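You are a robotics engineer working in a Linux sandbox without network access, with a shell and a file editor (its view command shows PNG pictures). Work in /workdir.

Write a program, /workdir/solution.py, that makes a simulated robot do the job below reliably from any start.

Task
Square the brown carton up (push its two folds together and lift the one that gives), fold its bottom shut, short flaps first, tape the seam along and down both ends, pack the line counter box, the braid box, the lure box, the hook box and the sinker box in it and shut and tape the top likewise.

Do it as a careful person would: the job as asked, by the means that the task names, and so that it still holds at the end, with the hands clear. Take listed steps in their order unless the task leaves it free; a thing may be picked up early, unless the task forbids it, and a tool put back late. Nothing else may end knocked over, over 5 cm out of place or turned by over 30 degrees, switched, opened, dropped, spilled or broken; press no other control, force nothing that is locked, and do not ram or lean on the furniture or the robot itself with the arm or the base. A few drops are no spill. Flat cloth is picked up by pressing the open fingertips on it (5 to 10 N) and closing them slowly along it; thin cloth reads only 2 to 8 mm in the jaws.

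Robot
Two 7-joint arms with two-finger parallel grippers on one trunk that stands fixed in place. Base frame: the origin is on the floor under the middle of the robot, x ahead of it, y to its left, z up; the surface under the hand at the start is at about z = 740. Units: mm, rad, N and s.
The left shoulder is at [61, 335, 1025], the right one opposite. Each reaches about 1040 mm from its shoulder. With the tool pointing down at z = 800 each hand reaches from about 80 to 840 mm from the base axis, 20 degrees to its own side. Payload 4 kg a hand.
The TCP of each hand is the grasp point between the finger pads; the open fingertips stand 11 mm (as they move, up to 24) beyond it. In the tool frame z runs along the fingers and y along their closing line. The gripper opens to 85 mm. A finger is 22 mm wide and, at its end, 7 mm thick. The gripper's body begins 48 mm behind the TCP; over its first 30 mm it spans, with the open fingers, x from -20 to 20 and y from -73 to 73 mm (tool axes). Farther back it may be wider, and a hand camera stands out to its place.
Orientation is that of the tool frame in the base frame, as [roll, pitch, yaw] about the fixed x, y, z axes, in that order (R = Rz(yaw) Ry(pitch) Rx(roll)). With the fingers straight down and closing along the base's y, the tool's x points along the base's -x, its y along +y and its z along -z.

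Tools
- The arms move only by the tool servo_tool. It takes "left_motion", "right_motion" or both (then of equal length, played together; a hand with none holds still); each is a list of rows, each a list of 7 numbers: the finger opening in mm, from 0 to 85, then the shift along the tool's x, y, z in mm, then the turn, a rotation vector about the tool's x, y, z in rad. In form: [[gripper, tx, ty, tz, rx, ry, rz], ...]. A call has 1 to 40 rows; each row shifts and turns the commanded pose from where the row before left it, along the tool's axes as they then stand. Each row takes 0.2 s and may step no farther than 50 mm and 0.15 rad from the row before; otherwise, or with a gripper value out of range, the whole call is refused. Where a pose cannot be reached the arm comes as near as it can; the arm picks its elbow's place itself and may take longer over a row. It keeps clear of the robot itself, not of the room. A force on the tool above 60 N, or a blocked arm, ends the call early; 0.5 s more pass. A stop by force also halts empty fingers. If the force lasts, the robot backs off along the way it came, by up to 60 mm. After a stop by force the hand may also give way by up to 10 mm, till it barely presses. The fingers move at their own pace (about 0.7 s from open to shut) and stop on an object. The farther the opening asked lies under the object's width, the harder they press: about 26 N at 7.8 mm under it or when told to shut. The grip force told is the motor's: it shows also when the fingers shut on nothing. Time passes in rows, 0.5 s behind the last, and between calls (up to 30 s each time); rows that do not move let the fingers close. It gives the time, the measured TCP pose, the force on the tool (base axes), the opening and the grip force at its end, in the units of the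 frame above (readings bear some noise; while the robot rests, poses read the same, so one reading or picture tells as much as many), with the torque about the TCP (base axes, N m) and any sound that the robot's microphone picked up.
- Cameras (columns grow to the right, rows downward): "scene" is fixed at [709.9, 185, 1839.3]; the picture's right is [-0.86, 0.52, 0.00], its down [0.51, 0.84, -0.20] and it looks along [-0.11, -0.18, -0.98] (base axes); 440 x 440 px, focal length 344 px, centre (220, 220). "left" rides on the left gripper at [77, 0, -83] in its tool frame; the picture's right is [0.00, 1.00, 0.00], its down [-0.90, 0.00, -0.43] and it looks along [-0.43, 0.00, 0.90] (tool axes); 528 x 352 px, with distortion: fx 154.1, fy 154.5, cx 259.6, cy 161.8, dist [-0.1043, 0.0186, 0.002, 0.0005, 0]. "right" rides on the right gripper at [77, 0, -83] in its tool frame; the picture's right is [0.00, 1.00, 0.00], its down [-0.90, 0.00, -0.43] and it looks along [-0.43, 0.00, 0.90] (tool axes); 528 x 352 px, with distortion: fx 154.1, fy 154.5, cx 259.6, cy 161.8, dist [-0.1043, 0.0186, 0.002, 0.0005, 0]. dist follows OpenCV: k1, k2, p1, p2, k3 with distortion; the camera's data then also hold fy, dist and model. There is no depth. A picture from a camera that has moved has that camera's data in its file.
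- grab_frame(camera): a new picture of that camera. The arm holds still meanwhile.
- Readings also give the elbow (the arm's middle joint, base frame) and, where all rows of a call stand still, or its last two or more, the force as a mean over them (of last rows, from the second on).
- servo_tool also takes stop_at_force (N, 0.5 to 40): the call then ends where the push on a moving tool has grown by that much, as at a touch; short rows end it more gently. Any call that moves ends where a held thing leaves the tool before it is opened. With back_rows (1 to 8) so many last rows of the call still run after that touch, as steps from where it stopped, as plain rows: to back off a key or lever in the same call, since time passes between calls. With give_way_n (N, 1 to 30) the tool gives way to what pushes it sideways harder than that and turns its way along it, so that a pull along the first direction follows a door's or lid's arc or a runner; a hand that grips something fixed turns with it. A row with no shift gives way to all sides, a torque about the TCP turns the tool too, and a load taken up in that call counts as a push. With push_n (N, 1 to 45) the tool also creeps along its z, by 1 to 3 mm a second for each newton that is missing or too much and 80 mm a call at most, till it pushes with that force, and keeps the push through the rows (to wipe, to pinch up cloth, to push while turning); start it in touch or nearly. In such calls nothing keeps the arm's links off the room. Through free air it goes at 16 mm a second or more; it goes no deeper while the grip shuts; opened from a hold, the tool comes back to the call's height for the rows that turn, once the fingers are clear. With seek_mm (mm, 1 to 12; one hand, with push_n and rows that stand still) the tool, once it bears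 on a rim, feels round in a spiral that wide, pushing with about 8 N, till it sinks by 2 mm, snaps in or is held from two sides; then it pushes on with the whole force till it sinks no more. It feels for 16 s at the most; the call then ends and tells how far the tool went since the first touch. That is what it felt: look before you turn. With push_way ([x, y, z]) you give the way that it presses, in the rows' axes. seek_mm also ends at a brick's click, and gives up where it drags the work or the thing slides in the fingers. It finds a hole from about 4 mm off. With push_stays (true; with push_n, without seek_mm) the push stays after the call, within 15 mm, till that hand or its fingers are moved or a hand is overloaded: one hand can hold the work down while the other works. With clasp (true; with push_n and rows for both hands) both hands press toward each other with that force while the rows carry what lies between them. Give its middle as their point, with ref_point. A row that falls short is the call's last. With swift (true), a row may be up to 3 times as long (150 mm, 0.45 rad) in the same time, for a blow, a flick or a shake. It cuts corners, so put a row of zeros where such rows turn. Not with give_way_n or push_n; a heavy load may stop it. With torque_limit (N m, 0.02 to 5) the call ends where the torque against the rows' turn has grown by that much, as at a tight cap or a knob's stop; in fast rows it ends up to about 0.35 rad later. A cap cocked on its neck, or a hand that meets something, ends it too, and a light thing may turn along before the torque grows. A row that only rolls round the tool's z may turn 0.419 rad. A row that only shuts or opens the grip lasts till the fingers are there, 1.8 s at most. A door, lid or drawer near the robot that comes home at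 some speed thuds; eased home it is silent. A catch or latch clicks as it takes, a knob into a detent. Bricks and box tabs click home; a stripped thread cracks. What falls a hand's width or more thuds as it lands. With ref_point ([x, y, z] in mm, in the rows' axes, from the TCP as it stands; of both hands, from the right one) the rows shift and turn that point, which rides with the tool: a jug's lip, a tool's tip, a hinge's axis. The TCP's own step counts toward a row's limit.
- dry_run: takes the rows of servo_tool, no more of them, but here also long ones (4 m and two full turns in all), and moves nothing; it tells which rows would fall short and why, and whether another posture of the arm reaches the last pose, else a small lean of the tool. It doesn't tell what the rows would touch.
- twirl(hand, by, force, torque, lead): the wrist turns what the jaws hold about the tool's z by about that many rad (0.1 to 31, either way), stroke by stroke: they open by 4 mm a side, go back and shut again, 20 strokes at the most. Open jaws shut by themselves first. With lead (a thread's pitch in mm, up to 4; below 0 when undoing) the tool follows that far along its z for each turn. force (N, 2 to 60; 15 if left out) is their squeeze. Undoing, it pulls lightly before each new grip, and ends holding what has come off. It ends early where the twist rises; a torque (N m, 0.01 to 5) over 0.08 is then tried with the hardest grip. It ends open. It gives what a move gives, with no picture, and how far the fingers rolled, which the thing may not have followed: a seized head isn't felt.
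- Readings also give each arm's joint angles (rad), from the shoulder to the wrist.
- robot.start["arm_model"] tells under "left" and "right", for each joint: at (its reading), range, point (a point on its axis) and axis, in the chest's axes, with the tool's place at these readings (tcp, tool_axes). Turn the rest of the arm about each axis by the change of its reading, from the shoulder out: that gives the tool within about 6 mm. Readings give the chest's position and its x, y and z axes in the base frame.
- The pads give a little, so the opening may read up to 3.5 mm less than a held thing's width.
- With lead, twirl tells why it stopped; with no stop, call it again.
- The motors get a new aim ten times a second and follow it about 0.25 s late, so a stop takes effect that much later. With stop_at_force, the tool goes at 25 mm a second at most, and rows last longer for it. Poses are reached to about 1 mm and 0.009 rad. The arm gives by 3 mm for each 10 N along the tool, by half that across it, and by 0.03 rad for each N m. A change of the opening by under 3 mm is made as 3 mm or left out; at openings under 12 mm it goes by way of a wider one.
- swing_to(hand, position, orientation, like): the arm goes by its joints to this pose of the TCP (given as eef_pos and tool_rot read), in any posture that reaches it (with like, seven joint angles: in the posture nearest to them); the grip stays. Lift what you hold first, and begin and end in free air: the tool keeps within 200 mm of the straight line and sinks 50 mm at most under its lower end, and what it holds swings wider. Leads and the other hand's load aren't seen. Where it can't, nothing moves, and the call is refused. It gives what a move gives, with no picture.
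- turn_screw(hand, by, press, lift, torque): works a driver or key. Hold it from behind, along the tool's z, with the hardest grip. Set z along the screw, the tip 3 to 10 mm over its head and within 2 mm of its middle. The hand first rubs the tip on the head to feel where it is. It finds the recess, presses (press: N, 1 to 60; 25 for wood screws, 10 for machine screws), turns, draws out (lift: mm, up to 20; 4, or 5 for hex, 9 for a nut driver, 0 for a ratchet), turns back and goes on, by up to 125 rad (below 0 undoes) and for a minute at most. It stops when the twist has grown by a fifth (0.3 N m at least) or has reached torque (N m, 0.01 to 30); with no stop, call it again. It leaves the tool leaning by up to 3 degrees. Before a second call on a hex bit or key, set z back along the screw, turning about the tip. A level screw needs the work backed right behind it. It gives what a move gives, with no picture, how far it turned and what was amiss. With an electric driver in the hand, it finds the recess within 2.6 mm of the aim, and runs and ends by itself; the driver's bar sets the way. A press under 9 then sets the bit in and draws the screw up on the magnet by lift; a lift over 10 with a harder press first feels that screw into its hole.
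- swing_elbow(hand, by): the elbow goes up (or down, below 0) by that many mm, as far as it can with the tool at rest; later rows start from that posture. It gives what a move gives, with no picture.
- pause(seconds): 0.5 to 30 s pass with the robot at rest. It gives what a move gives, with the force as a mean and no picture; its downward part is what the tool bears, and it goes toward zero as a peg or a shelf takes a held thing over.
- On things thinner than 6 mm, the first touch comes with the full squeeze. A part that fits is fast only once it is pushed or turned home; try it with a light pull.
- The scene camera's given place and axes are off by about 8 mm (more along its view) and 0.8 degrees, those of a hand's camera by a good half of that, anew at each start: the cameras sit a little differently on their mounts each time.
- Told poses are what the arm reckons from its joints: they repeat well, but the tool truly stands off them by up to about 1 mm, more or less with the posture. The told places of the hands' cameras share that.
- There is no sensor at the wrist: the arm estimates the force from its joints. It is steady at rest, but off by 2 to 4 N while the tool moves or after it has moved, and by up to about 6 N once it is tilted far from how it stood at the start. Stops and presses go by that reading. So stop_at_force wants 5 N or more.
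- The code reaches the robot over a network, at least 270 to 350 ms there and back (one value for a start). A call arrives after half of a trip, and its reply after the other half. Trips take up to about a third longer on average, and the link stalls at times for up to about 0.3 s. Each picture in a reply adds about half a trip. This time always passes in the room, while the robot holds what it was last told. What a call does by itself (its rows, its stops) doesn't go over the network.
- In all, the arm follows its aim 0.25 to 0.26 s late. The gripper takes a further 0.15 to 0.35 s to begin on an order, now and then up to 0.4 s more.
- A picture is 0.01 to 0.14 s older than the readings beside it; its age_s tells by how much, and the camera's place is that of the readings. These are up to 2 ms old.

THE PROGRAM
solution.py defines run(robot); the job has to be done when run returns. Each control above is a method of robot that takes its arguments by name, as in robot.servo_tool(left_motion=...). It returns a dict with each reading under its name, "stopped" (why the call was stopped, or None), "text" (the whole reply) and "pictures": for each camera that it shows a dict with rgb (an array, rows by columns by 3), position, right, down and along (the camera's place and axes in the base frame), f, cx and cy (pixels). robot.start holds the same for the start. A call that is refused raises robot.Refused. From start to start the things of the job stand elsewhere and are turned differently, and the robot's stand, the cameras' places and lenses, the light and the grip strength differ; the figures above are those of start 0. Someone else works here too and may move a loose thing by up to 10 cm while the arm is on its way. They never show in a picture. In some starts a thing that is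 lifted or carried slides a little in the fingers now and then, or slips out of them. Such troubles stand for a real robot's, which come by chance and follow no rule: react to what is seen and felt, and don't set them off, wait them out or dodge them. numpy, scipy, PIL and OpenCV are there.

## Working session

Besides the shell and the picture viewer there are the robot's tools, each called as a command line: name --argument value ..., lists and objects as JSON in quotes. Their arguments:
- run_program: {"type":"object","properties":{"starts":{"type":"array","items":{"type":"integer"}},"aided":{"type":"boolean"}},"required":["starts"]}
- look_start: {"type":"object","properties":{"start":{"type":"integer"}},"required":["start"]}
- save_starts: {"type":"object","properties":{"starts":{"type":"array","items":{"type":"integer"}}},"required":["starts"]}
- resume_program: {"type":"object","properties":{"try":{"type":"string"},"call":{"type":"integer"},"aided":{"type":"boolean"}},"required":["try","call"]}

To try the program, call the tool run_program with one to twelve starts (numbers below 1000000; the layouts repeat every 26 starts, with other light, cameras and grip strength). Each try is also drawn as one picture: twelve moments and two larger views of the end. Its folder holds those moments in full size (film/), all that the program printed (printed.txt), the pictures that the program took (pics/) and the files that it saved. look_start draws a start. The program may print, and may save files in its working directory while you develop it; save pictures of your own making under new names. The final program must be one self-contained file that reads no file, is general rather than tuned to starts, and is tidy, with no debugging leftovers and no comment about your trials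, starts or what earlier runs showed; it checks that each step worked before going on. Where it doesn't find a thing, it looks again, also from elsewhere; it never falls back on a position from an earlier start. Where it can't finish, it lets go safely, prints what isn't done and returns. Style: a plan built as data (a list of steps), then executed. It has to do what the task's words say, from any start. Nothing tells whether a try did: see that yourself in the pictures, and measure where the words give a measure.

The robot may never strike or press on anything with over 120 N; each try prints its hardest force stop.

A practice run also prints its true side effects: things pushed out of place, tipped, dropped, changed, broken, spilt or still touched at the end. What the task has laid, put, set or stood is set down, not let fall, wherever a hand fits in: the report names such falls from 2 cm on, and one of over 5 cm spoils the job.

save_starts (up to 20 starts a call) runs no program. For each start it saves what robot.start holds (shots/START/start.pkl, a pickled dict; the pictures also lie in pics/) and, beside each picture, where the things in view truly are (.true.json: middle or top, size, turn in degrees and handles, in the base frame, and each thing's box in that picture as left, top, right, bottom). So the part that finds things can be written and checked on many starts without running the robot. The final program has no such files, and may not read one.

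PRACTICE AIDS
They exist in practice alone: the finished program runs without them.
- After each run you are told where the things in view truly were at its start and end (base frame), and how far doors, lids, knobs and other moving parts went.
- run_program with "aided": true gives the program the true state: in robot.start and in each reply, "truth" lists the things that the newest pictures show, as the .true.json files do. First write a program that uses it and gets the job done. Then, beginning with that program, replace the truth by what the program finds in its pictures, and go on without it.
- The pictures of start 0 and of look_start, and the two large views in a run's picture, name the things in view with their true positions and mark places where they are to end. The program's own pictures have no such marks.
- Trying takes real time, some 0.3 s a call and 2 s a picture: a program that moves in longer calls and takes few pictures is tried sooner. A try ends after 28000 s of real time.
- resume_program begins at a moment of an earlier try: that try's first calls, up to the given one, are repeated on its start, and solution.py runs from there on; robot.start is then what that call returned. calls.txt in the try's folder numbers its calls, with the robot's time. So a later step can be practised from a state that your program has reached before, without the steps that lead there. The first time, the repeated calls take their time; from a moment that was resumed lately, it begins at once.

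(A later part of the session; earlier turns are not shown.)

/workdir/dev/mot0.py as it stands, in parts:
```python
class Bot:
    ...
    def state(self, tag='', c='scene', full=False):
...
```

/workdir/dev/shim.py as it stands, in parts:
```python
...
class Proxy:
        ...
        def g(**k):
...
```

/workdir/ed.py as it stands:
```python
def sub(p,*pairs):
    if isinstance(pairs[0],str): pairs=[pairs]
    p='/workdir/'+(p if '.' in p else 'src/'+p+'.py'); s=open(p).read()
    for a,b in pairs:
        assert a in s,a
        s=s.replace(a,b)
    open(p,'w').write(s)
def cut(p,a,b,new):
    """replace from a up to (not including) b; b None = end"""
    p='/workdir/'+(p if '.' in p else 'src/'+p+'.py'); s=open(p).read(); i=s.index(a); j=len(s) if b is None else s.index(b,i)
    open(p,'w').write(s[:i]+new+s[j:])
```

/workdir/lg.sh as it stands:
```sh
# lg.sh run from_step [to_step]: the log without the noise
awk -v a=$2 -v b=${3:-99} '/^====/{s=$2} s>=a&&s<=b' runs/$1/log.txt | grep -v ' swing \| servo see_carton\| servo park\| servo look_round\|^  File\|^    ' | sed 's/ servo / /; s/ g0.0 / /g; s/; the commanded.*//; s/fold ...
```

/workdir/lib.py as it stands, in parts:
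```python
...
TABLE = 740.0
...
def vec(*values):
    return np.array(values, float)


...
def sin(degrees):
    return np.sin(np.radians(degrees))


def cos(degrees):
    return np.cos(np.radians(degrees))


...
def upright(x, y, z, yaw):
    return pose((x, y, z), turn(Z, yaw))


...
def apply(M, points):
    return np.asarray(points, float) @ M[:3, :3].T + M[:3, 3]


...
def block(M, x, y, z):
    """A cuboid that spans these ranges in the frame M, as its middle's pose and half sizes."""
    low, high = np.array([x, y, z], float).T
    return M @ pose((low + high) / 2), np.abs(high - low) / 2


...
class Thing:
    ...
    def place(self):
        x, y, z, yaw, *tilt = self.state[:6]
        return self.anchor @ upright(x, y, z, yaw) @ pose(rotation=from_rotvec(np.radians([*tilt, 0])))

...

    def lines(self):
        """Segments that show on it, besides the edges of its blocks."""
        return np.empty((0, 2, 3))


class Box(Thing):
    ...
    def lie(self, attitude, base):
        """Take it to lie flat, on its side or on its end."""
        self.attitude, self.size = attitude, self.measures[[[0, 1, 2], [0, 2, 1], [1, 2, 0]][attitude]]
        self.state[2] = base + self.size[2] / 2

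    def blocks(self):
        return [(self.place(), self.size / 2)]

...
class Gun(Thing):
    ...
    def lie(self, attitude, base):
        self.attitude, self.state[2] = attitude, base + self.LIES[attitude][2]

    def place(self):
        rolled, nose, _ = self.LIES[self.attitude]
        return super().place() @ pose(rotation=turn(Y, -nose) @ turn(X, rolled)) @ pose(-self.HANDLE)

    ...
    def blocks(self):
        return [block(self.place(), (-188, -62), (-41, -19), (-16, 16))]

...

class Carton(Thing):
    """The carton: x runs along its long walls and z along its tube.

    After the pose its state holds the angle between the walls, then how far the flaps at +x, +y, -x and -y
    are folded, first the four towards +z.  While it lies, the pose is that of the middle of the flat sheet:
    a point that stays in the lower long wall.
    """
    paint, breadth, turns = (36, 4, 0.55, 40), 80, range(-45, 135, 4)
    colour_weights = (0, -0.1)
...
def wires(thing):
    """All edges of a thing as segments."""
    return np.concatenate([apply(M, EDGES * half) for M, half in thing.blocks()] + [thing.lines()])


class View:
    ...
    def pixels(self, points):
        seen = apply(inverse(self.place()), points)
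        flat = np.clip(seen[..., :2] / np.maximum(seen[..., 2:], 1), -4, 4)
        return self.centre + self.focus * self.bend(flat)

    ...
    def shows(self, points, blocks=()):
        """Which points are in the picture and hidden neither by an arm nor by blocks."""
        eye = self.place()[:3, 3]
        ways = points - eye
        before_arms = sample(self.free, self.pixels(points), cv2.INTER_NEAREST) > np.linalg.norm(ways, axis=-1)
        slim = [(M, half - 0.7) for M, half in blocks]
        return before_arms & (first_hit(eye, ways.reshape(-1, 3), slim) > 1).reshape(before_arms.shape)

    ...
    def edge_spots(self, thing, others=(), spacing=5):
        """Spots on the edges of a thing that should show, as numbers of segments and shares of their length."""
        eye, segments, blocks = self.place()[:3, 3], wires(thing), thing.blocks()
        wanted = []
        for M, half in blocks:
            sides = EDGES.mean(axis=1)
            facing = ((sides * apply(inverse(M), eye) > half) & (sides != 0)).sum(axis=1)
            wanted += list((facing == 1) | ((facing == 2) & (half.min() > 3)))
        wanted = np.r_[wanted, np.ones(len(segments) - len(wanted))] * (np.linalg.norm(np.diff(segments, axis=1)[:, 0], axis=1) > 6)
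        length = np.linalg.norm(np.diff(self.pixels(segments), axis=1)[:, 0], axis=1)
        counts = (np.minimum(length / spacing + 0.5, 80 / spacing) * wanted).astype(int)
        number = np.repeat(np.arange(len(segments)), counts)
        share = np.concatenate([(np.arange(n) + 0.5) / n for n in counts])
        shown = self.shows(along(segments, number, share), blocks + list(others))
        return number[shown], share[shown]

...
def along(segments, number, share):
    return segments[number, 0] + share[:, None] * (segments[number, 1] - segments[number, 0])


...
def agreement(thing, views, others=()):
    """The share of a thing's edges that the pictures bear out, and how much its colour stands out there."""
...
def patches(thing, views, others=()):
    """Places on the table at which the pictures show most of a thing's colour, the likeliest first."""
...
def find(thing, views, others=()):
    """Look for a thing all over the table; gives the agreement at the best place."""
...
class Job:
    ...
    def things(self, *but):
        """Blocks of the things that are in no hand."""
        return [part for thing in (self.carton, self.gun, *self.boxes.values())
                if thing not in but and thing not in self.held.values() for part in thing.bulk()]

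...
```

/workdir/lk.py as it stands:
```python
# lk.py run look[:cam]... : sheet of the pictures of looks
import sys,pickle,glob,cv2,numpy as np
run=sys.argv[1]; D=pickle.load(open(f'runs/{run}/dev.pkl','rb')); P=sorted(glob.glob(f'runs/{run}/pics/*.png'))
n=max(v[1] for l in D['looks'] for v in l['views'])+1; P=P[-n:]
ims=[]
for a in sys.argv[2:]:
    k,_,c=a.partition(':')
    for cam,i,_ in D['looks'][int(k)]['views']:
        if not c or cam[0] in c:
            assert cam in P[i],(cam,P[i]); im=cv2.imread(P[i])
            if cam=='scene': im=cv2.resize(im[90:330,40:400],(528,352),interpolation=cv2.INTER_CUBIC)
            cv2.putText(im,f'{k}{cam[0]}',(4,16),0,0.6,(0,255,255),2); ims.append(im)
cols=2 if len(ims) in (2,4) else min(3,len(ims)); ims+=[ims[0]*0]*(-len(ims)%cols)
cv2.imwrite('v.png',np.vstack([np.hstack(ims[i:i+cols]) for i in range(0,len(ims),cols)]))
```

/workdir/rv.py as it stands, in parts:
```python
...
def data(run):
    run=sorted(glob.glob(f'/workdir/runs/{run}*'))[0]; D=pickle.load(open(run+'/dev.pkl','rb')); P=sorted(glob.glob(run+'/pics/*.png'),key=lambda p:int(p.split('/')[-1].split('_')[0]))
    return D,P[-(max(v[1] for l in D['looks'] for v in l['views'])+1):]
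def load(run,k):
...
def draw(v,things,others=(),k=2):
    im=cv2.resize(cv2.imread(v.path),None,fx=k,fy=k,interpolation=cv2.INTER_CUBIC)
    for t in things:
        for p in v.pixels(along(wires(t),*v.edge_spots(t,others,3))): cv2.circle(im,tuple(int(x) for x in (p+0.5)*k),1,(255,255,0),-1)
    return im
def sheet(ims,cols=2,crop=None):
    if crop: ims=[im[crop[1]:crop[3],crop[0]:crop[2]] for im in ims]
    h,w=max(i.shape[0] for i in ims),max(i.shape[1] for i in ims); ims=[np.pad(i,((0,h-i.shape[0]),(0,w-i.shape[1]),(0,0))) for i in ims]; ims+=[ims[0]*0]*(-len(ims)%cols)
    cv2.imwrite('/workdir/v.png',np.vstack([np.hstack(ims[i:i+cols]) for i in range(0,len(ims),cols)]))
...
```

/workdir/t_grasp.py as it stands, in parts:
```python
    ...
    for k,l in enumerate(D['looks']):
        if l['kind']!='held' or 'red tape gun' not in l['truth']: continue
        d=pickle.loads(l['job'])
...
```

```bash
cd /workdir; python an.py 069 | grep -v "^8| SEE carton\|overbend.*left the tool\|pop_open\|fold_long_flaps.* 1[678]$\|  secs" | cut -c1-200 | head -50; Q=1 W=210 bash lg.sh 069_start554 16 | head -70
```

```text
## 069_start550 done 18
11| 346 790s set_box_in L 521 -18 1022 F 1 -2 2 g34.0  STOP 13 row 8 (left hand): the held thing left the tool;  heard: thud
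## 069_start554 FAILED step 16 Trouble('not done')
16| 519 1142s lift_gun L 864 170 834 F -1 1 0  STOP 23 row 13 (left hand): the held thing left the tool;
16| 598 1299s lift_gun L 844 192 924 F 0 -2 -1  STOP 23 row 23 (left hand): the held thing left the tool; heard: thud
16| SEE tape gun att0 #109 FAIL 5s a11 -1 [823.7 213.9 -48.3] err [  41.9 -114.    -3.     1.7   90. ]
16| SEE tape gun att0 #110 FAIL 6s a11 0 [823.7 213.9 -48.3] err [  41.9 -114.    -3.     1.7   90. ]
16| SEE tape gun att0 #111 FAIL 6s a10 0 [823.7 213.9 -48.3]
16| SEE tape gun att0 #112 FAIL 5s a10 0 [823.7 213.9 -48.3]
16| SEE tape gun att0 #114 FAIL 5s a14 -1 [823.7 213.9 -48.3]
16| SEE tape gun att0 #115 FAIL 6s a11 0 [823.7 213.9 -48.3] err [  41.9 -114.    -3.     1.7   90. ]
16| SEE tape gun att0 #116 FAIL 5s a9 0 [823.7 213.9 -48.3]
16| SEE tape gun att0 #117 FAIL 5s a11 0 [823.7 213.9 -48.3]
## 069_start560 done 18
10| 308 710s take_box R 680 -118 870 F 2 -1 0 g47.3  STOP 5 row 5 (right hand): the held thing left the tool;
11| SEE carton #66  0s a0.53  603 112 98 | 93 11 -2 -2 3 err [ 1.6  0.5 -0.3] | 1 11 -0 -2 2 tilt 0 BAD
11| SEE carton #68  0s a0.55  604 113 98 | 93 10 -2 -3 3 err [ 1.8  0.1 -0.2] | 0 10 -0 -3 2 tilt 0 BAD
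12| SEE carton #70  1s a0.54  604 113 98 | 93 10 -2 -3 3 err [ 1.8  0.2 -0.2] | 0 10 -0 -3 2 tilt 0 BAD
13| 457 955s set_box_in L 588 108 916 F -1 3 -1 g38.4  STOP 6 row 5 (left hand): the held thing left the tool;  heard: thud
13| SEE sinker box att0 #85 FAIL 2s a0 0 [ 582.9  107.3   98.4] err [ -0.8  -7.9 -33.    8.4   4. ]
## 069_start561 done 18
## 069_start562 done 18
12| SEE hook box #67 FAIL 1s a49 -8 [ 479.2 -126.2   64.9] err [-1.4  0.2  0.  -0.1  0. ]
## 069_start563 done 18
## 069_start564 done 18
10| SEE inside #55 braid box True 64 62 at 55 -50 -26 0 err [ 5.9  0.8  1.5  0.3  0. ]
## 069_start565 done 18
## 069_start566 done 18
## 069_start569 done 18
10| SEE carton #55  0s a0.43  644 116 98 | 93 5 -1 1 4 err [ 4.5 -1.8 -0.5] | 0 5 1 1 4 tilt 0
==== 16 tape the top
  SEE carton #87  3s a0.73  606 122 104 | 93 89 52 87 51 err [ 0.3 -0.7 -0.1] | 0 -0 -1 -1 -1 tilt 0 
483 1074s hold_flaps R 601 162 931 F 1 1 -5 q[110 92 11 171 -99 -94 38]  
484 1077s hold_flaps R 603 162 861 F 2 1 5 q[110 108 11 167 -93 -102 25]  
  SEE carton #88  2s a0.66  606 122 104 | 92 89 85 81 89 err [ 0.  -0.6  0.1] | -1 -1 -0 -9 -1 tilt 0 
491 1089s approach L 851 181 842 F -1 -1 2 g60.7 q[-37 124 -79 108 -9 43 118]  
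  SEE tape gun #89  0s a64 72 [888.6 138.3 -48.4] err [ 5.1  0.2  0.  -0.4  0. ]
494 1092s lift_gun L 880 149 808 F -0 1 2 g60.7 q[-26 134 -76 91 -9 46 117]  
495 1094s lift_gun L 908 116 774 F -1 -1 2 g60.7 q[-15 145 -74 70 -8 51 116]  
496 1096s lift_gun L 908 116 775 F 0 0 1 g22.0 q[-15 145 -74 70 -8 52 115]  
  SEE held #90 tape gun [-2.2 -0.8  0.8 -1.7 -0.1 -0.5] 73 60 None
498 1102s lift_gun L 842 191 924 F 0 -0 -3 g22.0 q[-39 110 -78 108 -11 54 109]  
500 1107s take_gun L 646 -61 1023 F 1 0 -1 g22.0 q[65 75 -37 108 93 115 169]  
  SEE held #91 tape gun [ 15.5   0.2 -20.2  -1.6  -0.4  -2.3] 61 31 None
503 1113s lay_gun_down L 842 192 924 F 0 -2 -3 g22.0 q[-38 109 -77 109 -13 53 109]  
  SEE held #92 tape gun [  7.5   0.2 -13.2  -1.7  -0.   -0.6] 72 49 None
505 1118s lay_gun_down L 901 128 797 F -0 -0 -2 g22.0 q[-19 139 -74 78 -9 49 114]  
506 1120s lay_gun_down L 903 125 788 F -1 -2 1 g22.0 q[-18 141 -74 77 -9 48 115]  
507 1123s let_go L 902 125 787 F -1 -1 2 g60.7 q[-18 141 -73 77 -9 49 114]  
508 1126s lay_gun_down L 844 188 856 F 0 0 2 g60.7 q[-39 121 -79 112 -10 42 116]  
  SEE tape gun #93  0s a65 70 [890.3 138.8 -48.7] err [ 5.4 -0.3  0.  -0.7  0. ]
512 1129s approach L 854 181 843 F 0 0 2 g60.7 q[-36 125 -79 106 -9 45 118]  
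  SEE tape gun #94  0s a64 73 [890.5 138.3 -48.6] err [ 5.9 -0.5  0.  -0.6  0. ]
515 1133s lift_gun L 882 149 809 F 1 -0 1 g60.7 q[-26 134 -76 89 -8 47 117]  
516 1135s lift_gun L 910 116 775 F 1 0 2 g60.7 q[-14 146 -74 67 -8 54 116]  
517 1138s lift_gun L 910 116 776 F -2 2 3 g22.0 q[-14 146 -74 67 -8 54 115]  
  SEE held #95 tape gun [-3.5 -0.7 -0.5 -1.6 -0.2 -0.8] 73 60 None
519 1142s lift_gun L 864 170 834 F -1 1 0 q[-32 128 -78 100 -9 46 117]  STOP 23 stopped in row 13 (left hand): the held thing left the tool;
520 1144s let_go L 864 170 834 F -1 1 0 g60.5 q[-32 128 -78 100 -9 46 117]  
521 1146s tape_seam R 490 93 945 F 3 2 -2 q[125 79 7 210 -102 -116 18]  
  SEE tape gun att0 #96  11s a58 55 [ 846.8  192.8  307.9] err [ 3.6 -0.6  0.  -1.1  0. ]
528 1169s approach L 812 236 840 F 1 -0 1 g60.5 q[-53 124 -87 118 -7 48 129]  
  SEE tape gun #97  0s a65 77 [ 847.7  191.3  308.4] err [ 5.4 -0.8  0.  -0.6  0. ]
531 1172s lift_gun L 839 202 807 F 1 -1 2 g60.5 q[-43 132 -85 106 -6 48 128]  
532 1176s lift_gun L 866 168 774 F -1 0 1 g60.5 q[-32 141 -83 91 -5 49 128]  
533 1178s lift_gun L 866 168 774 F -0 -2 5 g22.4 q[-32 141 -83 91 -5 50 127]  
  SEE held #98 tape gun [-3.5 -0.6  1.1 -1.8 -0.2 -0.5] 73 60 None
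535 1185s lift_gun L 804 246 925 F -0 -1 -3 g22.4 q[-56 110 -88 118 -8 59 121]  
537 1187s lay_gun_down L 842 191 924 F 0 -0 -3 g22.4 q[-39 110 -79 110 -9 52 108]  
  SEE held #99 tape gun [-3.5 -0.3  1.2 -1.7 -0.  -0.6] 70 60 None
539 1192s lay_gun_down L 906 120 782 F 0 1 -1 g22.4 q[-17 143 -76 73 -5 50 113]  
540 1193s lay_gun_down L 909 118 774 F -0 -1 -1 g22.4 q[-16 145 -76 71 -5 50 114]  
541 1196s let_go L 909 118 773 F -2 2 2 g60.5 q[-16 146 -76 70 -5 51 114]  
542 1198s lay_gun_down L 852 180 840 F -0 0 2 g60.5 q[-37 125 -80 108 -6 42 114]  
  SEE tape gun #100  0s a65 77 [889.4 139.1 -48.4] err [ 5.2 -0.1  0.  -0.4  0. ]
546 1204s taped L 512 391 871 F -1 -1 1 g60.1 q[-127 108 -107 179 3 75 165]  
548 1207s taped R 649 -162 874 F 2 -1 -2 q[250 -145 168 120 57 117 132]  
  SEE carton #101  0s a0.47  606 122 104 | 92 89 84 80 93 err [ 0.3 -0.5  0.1] | -1 -0 31 -9 40 tilt 0 BAD
  SEE carton #103  3s a0.67  606 122 104 | 93 90 52 85 53 err [ 0.4 -0.6  0.1] | 0 2 -1 -4 -0 tilt 0 
560 1221s hold_flaps R 647 -165 1003 F 1 1 -3 q[252 -126 160 110 47 133 123]  
562 1226s hold_flaps R 646 -166 1134 F -0 -1 -4 q[262 -110 153 81 40 159 115]  
  TROUBLE NoWay('the right arm finds no way to [ 599.  162.  931.]') ['f', 'tape_seam', 'hold_flaps', 'travel']
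563 1233s withdraw L 456 469 1066 F 0 1 1 g60.5 q[-152 74 -126 154 -8 129 156]  
566 1239s withdraw R 651 -227 1184 F 1 0 -6 q[268 -107 153 46 42 187 123]  
  SEE carton #104  7s a0.73  606 122 104 | 93 88 52 87 52 err [ 0.2 -0.4 -0.1] | 0 -1 -1 -1 -1 tilt 0 
  SEE carton #105  3s a0.73  606 122 104 | 93 89 52 88 52 err [ 0.3 -0.5 -0.1] | 0 -0 -1 -1 -1 tilt 0 
585 1274s hold_flaps R 600 161 931 F 1 2 -3 q[109 92 9 172 -98 -95 38]  
586 1277s hold_flaps R 602 162 861 F 2 -1 6 q[109 108 9 168 -92 -103 25]  
  SEE carton #106  2s a0.64  606 122 104 | 92 90 85 78 89 err [ 0.1 -0.5  0.3] | -1 -0 -1 -12 -1 tilt 0 BAD
591 1285s approach L 853 181 842 F 0 0 2 g60.5 q[-36 125 -80 107 -7 44 116]  
  SEE tape gun #107  0s a65 71 [889.2 139.1 -48.4] err [ 5.  -0.2  0.  -0.4  0. ]
594 1288s lift_gun L 881 149 808 F -0 -0 1 g60.5 q[-26 134 -77 91 -6 46 115]  
595 1290s lift_gun L 909 117 774 F -2 -1 2 g60.5 q[-15 145 -75 69 -6 52 114]  
596 1292s lift_gun L 909 117 775 F -1 -0 2 g22.0 q[-15 145 -75 69 -6 52 114]  
  SEE held #108 tape gun [-3.4 -0.3 -0.  -1.7 -0.2 -0.7] 72 60 None
598 1299s lift_gun L 844 192 924 F 0 -2 -1 q[-39 111 -80 108 -9 53 109]  STOP 23 stopped in row 23 (left hand): the held thing left the tool; heard: thud
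599 1303s let_go L 843 190 924 F 0 -1 0 g60.1 q[-39 111 -80 109 -9 53 108]  
600 1305s tape_seam R 490 92 945 F 2 -0 -2 q[123 79 5 211 -101 -118 18]  
  SEE tape gun att0 #109 FAIL 5s a11 -1 [823.7 213.9 -48.3] err [  41.9 -114.    -3.     1.7   90. ]
607 1321s see L 615 435 984 F 0 0 3 g60.1 q[-104 94 -100 128 -3 114 150]  
```

View /workdir/runs/069_start554/film.png

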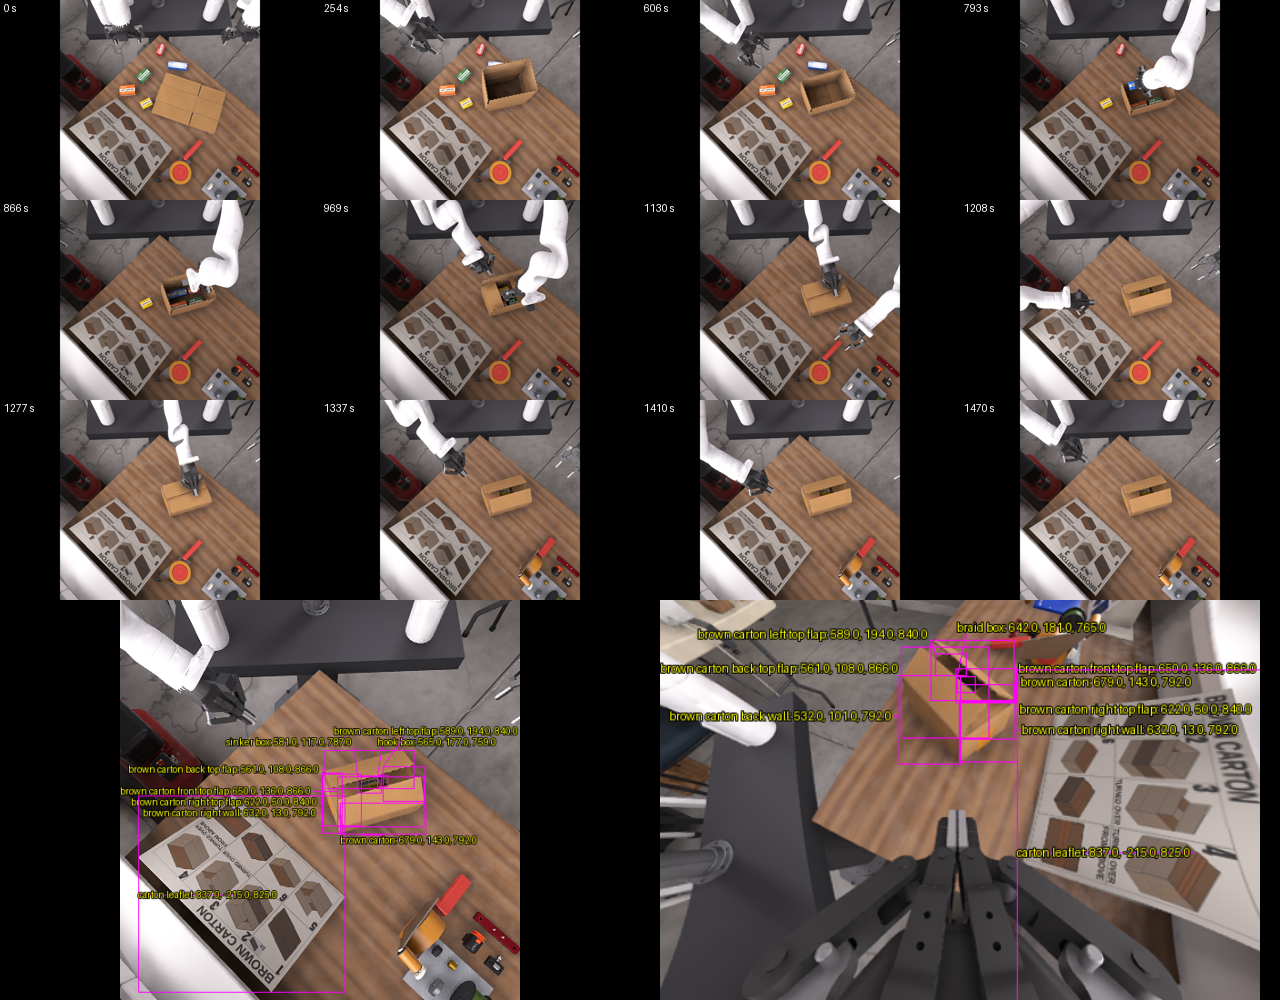

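```bash
cd /workdir && cat src/*.py > lib.py && python lk.py 069_start554 109 111 112 && python - <<'EOF'
from rv import *
D,P=data('069_start554')
for k in (108,109,110,111,115):
    l=D['looks'][k]; print(k,l['truth'].get('red tape gun'))
job,V,l=load('069_start554',109); g=job.gun
others=job.things(g,*job.packed); first=g.state.copy()
for a in range(4):
    g.state=first.copy(); g.lie(a,TABLE); print(a,patches(g,V,others).round(),find(g,V,others),g.state)
EOF
```

```text
108 {'name': 'red tape gun', 'centre': [960.0, 85.0, 769.0], 'size': [307.0, 125.0, 58.0], 'yaw': -48.0, 'tilt': 0, 'foot_top_z': [740.0, 798.0], 'handles': [[885.0, 143.0, 769.0]]}
109 {'name': 'red tape gun', 'centre': [941.0, 249.0, 789.0], 'size': [307.0, 125.0, 58.0], 'yaw': -50.0, 'tilt': 90, 'foot_top_z': [676.0, 903.0], 'handles': [[881.0, 321.0, 772.0]]}
110 {'name': 'red tape gun', 'centre': [941.0, 249.0, 789.0], 'size': [307.0, 125.0, 58.0], 'yaw': -50.0, 'tilt': 90, 'foot_top_z': [676.0, 903.0], 'handles': [[881.0, 321.0, 772.0]]}
111 None
115 {'name': 'red tape gun', 'centre': [941.0, 249.0, 789.0], 'size': [307.0, 125.0, 58.0], 'yaw': -50.0, 'tilt': 90, 'foot_top_z': [676.0, 903.0], 'handles': [[881.0, 321.0, 772.0]]}
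0 [[876. 320.]] (np.float64(0.2798581189768658), np.float64(0.3154807320001733)) [874.5 321.1 769.  147.3   0.    0. ]
1 [[876. 344.]] (np.float64(0.31660494035798104), np.float64(0.23072936391423865)) [878.  325.3 758.  318.8   0.    0. ]
2 [[876. 338.]] (np.float64(0.2568012680562554), np.float64(0.27250648088813134)) [892.6 337.3 761.  198.8   0.    0. ]
3 [[870. 308.]] (np.float64(0.3413260926098823), np.float64(0.3628520571898101)) [883.1 317.7 775.  310.7   0.    0. ]
```

```bash
cd /workdir && python - <<'EOF'
from rv import *
ims=[]
for k in (109,110,111,112):
    job,V,l=load('069_start554',k); g=job.gun; g.lie(3,TABLE); g.state[:4]=881,321,775,-50
    for v in V:
        if v.camera=='right' or (v.camera=='scene' and k>109): continue
        im=draw(v,[g],k=4 if v.camera=='scene' else 3); c=(v.pixels(vec(940,250,780)[None])[0]*(4 if v.camera=='scene' else 3)).astype(int)
        im=np.pad(im,((300,300),(300,300),(0,0))); ims.append(im[c[1]+50:c[1]+550,c[0]+50:c[0]+550])
        print(k,v.camera,agreement(g,[v]))
sheet(ims,3)
EOF
```

```text
109 scene (np.float64(0.22161585084375557), np.float64(0.7256768291646783))
109 left (np.float64(0.25949542981496143), np.float64(0.0))
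110 left (np.float64(0.3057441534695475), np.float64(0.5868555749927101))
111 left (np.float64(0.3421590348221738), np.float64(0.5538480721799464))
112 left (np.float64(0.26969677075037585), np.float64(0.5065382922004009))
```

View /workdir/v.png

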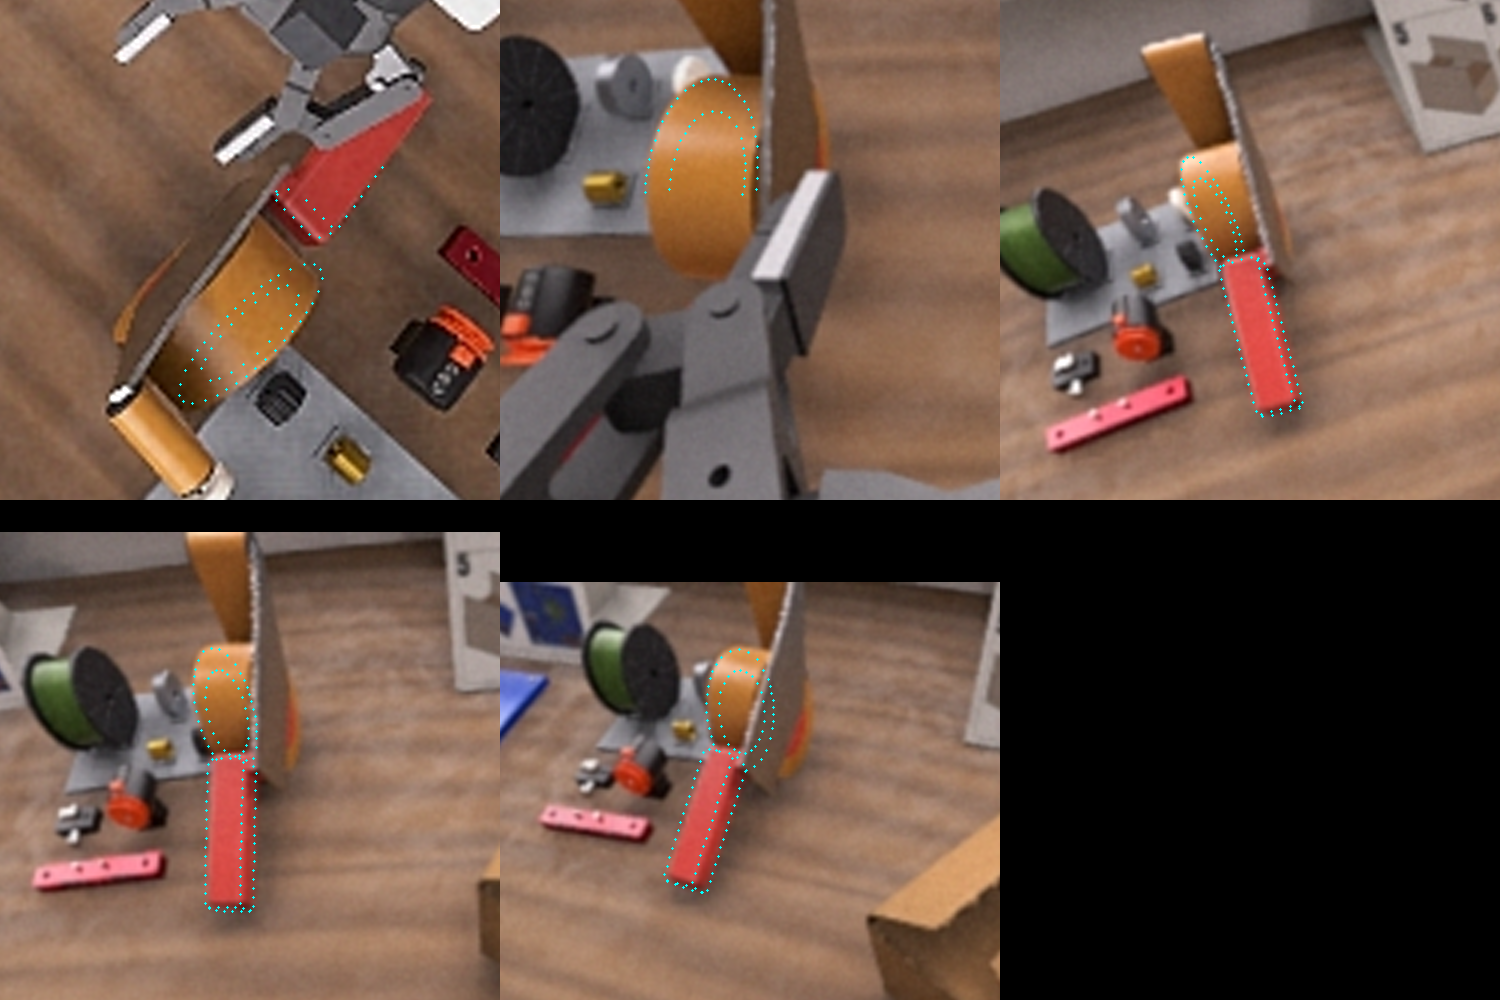

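```bash
cd /workdir && cat > /tmp/e.py <<'EOF'
from ed import *
sub('30_things',('''    def lines(self):
        """Segments that show on it, besides the edges of its blocks."""
''','''    def screens(self):
        """Blocks that hide its own edges."""
        return self.blocks()

    def lines(self):
        """Segments that show on it, besides the edges of its blocks."""
'''))
cut('30_things','''    def lines(self):
        overturned''','class Carton','''    def screens(self):
        M = self.place()
        roll = [block(M @ upright(0, 0, 0, angle), (-52, 52), (-14, 14), (-24, 24)) for angle in range(0, 180, 30)]
        plate = [block(M, (-73, 35), (-45, 8), (-29, -26)), block(M, (35, 75), (-54, -25), (-29, -26))]
        return self.blocks() + (roll + plate) * (self.attitude % 2)

    def lines(self):
        def circle(radius, z, first=0, last=360):
            return np.array([(radius * cos(a), radius * sin(a), z) for a in range(first, last + 1, 15)])

        if self.attitude == 0:
            curves = [circle(37, 24), circle(54, 24)]
        elif self.attitude == 2:
            curves = [circle(37, -24, 15, 165), circle(54, -24, 15, 165), self.PLATE]
        else:
            curves = [circle(37, 24), circle(54, 24), circle(54, -24, 15, 165), self.PLATE, self.TAPE]
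        return apply(self.place(), np.concatenate([np.stack([points[:-1], points[1:]], axis=1) for points in curves]))


''')
sub('30_things',"    LIES = ","    TAPE = np.array([(41, 35, 24), (114, -52, 24), (114, -67, 24), (114, -67, -24)])\n    LIES = ")
sub('40_sight',"shown = self.shows(along(segments, number, share), blocks + list(others))","shown = self.shows(along(segments, number, share), thing.screens() + list(others))")
sub('40_sight','''        eye, segments, blocks = self.place()[:3, 3], wires(thing), thing.blocks()
        wanted = []
        for M, half in blocks:''','''        eye, segments, wanted = self.place()[:3, 3], wires(thing), []
        for M, half in thing.blocks():''')
EOF
python /tmp/e.py; cat src/*.py > lib.py; cat > t_back.py <<'EOF'
from rv import *
run=sys.argv[1]; att=int(sys.argv[2]); ims=[]
for k in map(int,sys.argv[3:]):
    job,V,l=load(run,k); g=job.gun; others=job.things(g,*job.packed); first=g.state.copy(); out=[]
    for a in range(4):
        g.state=first.copy(); g.lie(a,TABLE); m=find(g,V,others); out.append((m,g.state.copy()))
    t=l['truth'].get('red tape gun'); print(k,*['%d:%.0f/%.0f'%(a,100*m[0],100*m[1]) for a,(m,s) in enumerate(out)],out[att][1][:4],t and (t['handles'],t['yaw']))
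    g.lie(att,TABLE); g.state=out[att][1]
    for v in V:
        if v.camera=='right' or (v.camera=='scene' and ims and len(ims)<4): continue
        f=4 if v.camera=='scene' else 3; im=draw(v,[g],k=f); c=np.clip(v.pixels(g.place()[:3,3][None])[0]*f,0,1400).astype(int)
        im=np.pad(im,((300,900),(300,900),(0,0))); ims.append(im[c[1]+80:c[1]+580,c[0]+50:c[0]+550])
sheet(ims[:6],3)
EOF
python t_back.py 069_start554 3 109 110 111 112 114 115
```

```text
109 0:28/32 1:29/16 2:26/27 3:56/35 [884.  317.2 775.  310.4] ([[881.0, 321.0, 772.0]], -50.0)
110 0:24/59 1:30/42 2:27/55 3:54/68 [884.5 316.9 775.  310.4] ([[881.0, 321.0, 772.0]], -50.0)
111 0:21/67 1:29/40 2:26/60 3:54/68 [884.6 316.8 775.  310.5] None
112 0:25/66 1:31/41 2:26/64 3:56/64 [884.6 316.8 775.  310.5] None
114 0:28/52 1:33/37 2:26/50 3:55/57 [885.1 316.8 775.  310.4] None
115 0:24/57 1:31/41 2:27/55 3:54/67 [885.1 316.7 775.  310.3] ([[881.0, 321.0, 772.0]], -50.0)
```

```bash
cd /workdir && ls && wc -l src/*.py
```

```text
__pycache__
all.sh
an.py
bak
build.sh
crops.py
dbg.py
dbg3.py
dev
dill_hook.py
ed.py
fake.py
g1.py
layouts.pkl
lg.sh
lib.py
lk.py
ls_pics.py
mk.sh
mont.py
old_solution.py
pics
plotl.py
res.py
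runs
rv.py
shots
solution.py
src
start0
t_233.py
t_233b.py
t_541.py
t_att.py
t_back.py
t_box.py
t_car.py
t_col.py
t_drop.py
t_edge.py
t_find.py
t_fl.py
t_flat.py
t_g.py
t_grasp.py
t_gun.py
t_held.py
t_in.py
t_lab.py
t_lines.py
t_meet.py
t_moved.py
t_patch.py
t_round.py
t_see.py
t_slide.py
t_spot.py
t_sw.py
t_tape.py
tools.py
v
v.png
v1.png
z.py
   143 src/10_geometry.py
   359 src/20_arms.py
   177 src/30_things.py
   298 src/40_sight.py
   281 src/50_job.py
   203 src/60_square.py
   503 src/70_shut.py
   263 src/80_pack.py
    68 src/90_plan.py
  2295 total
```

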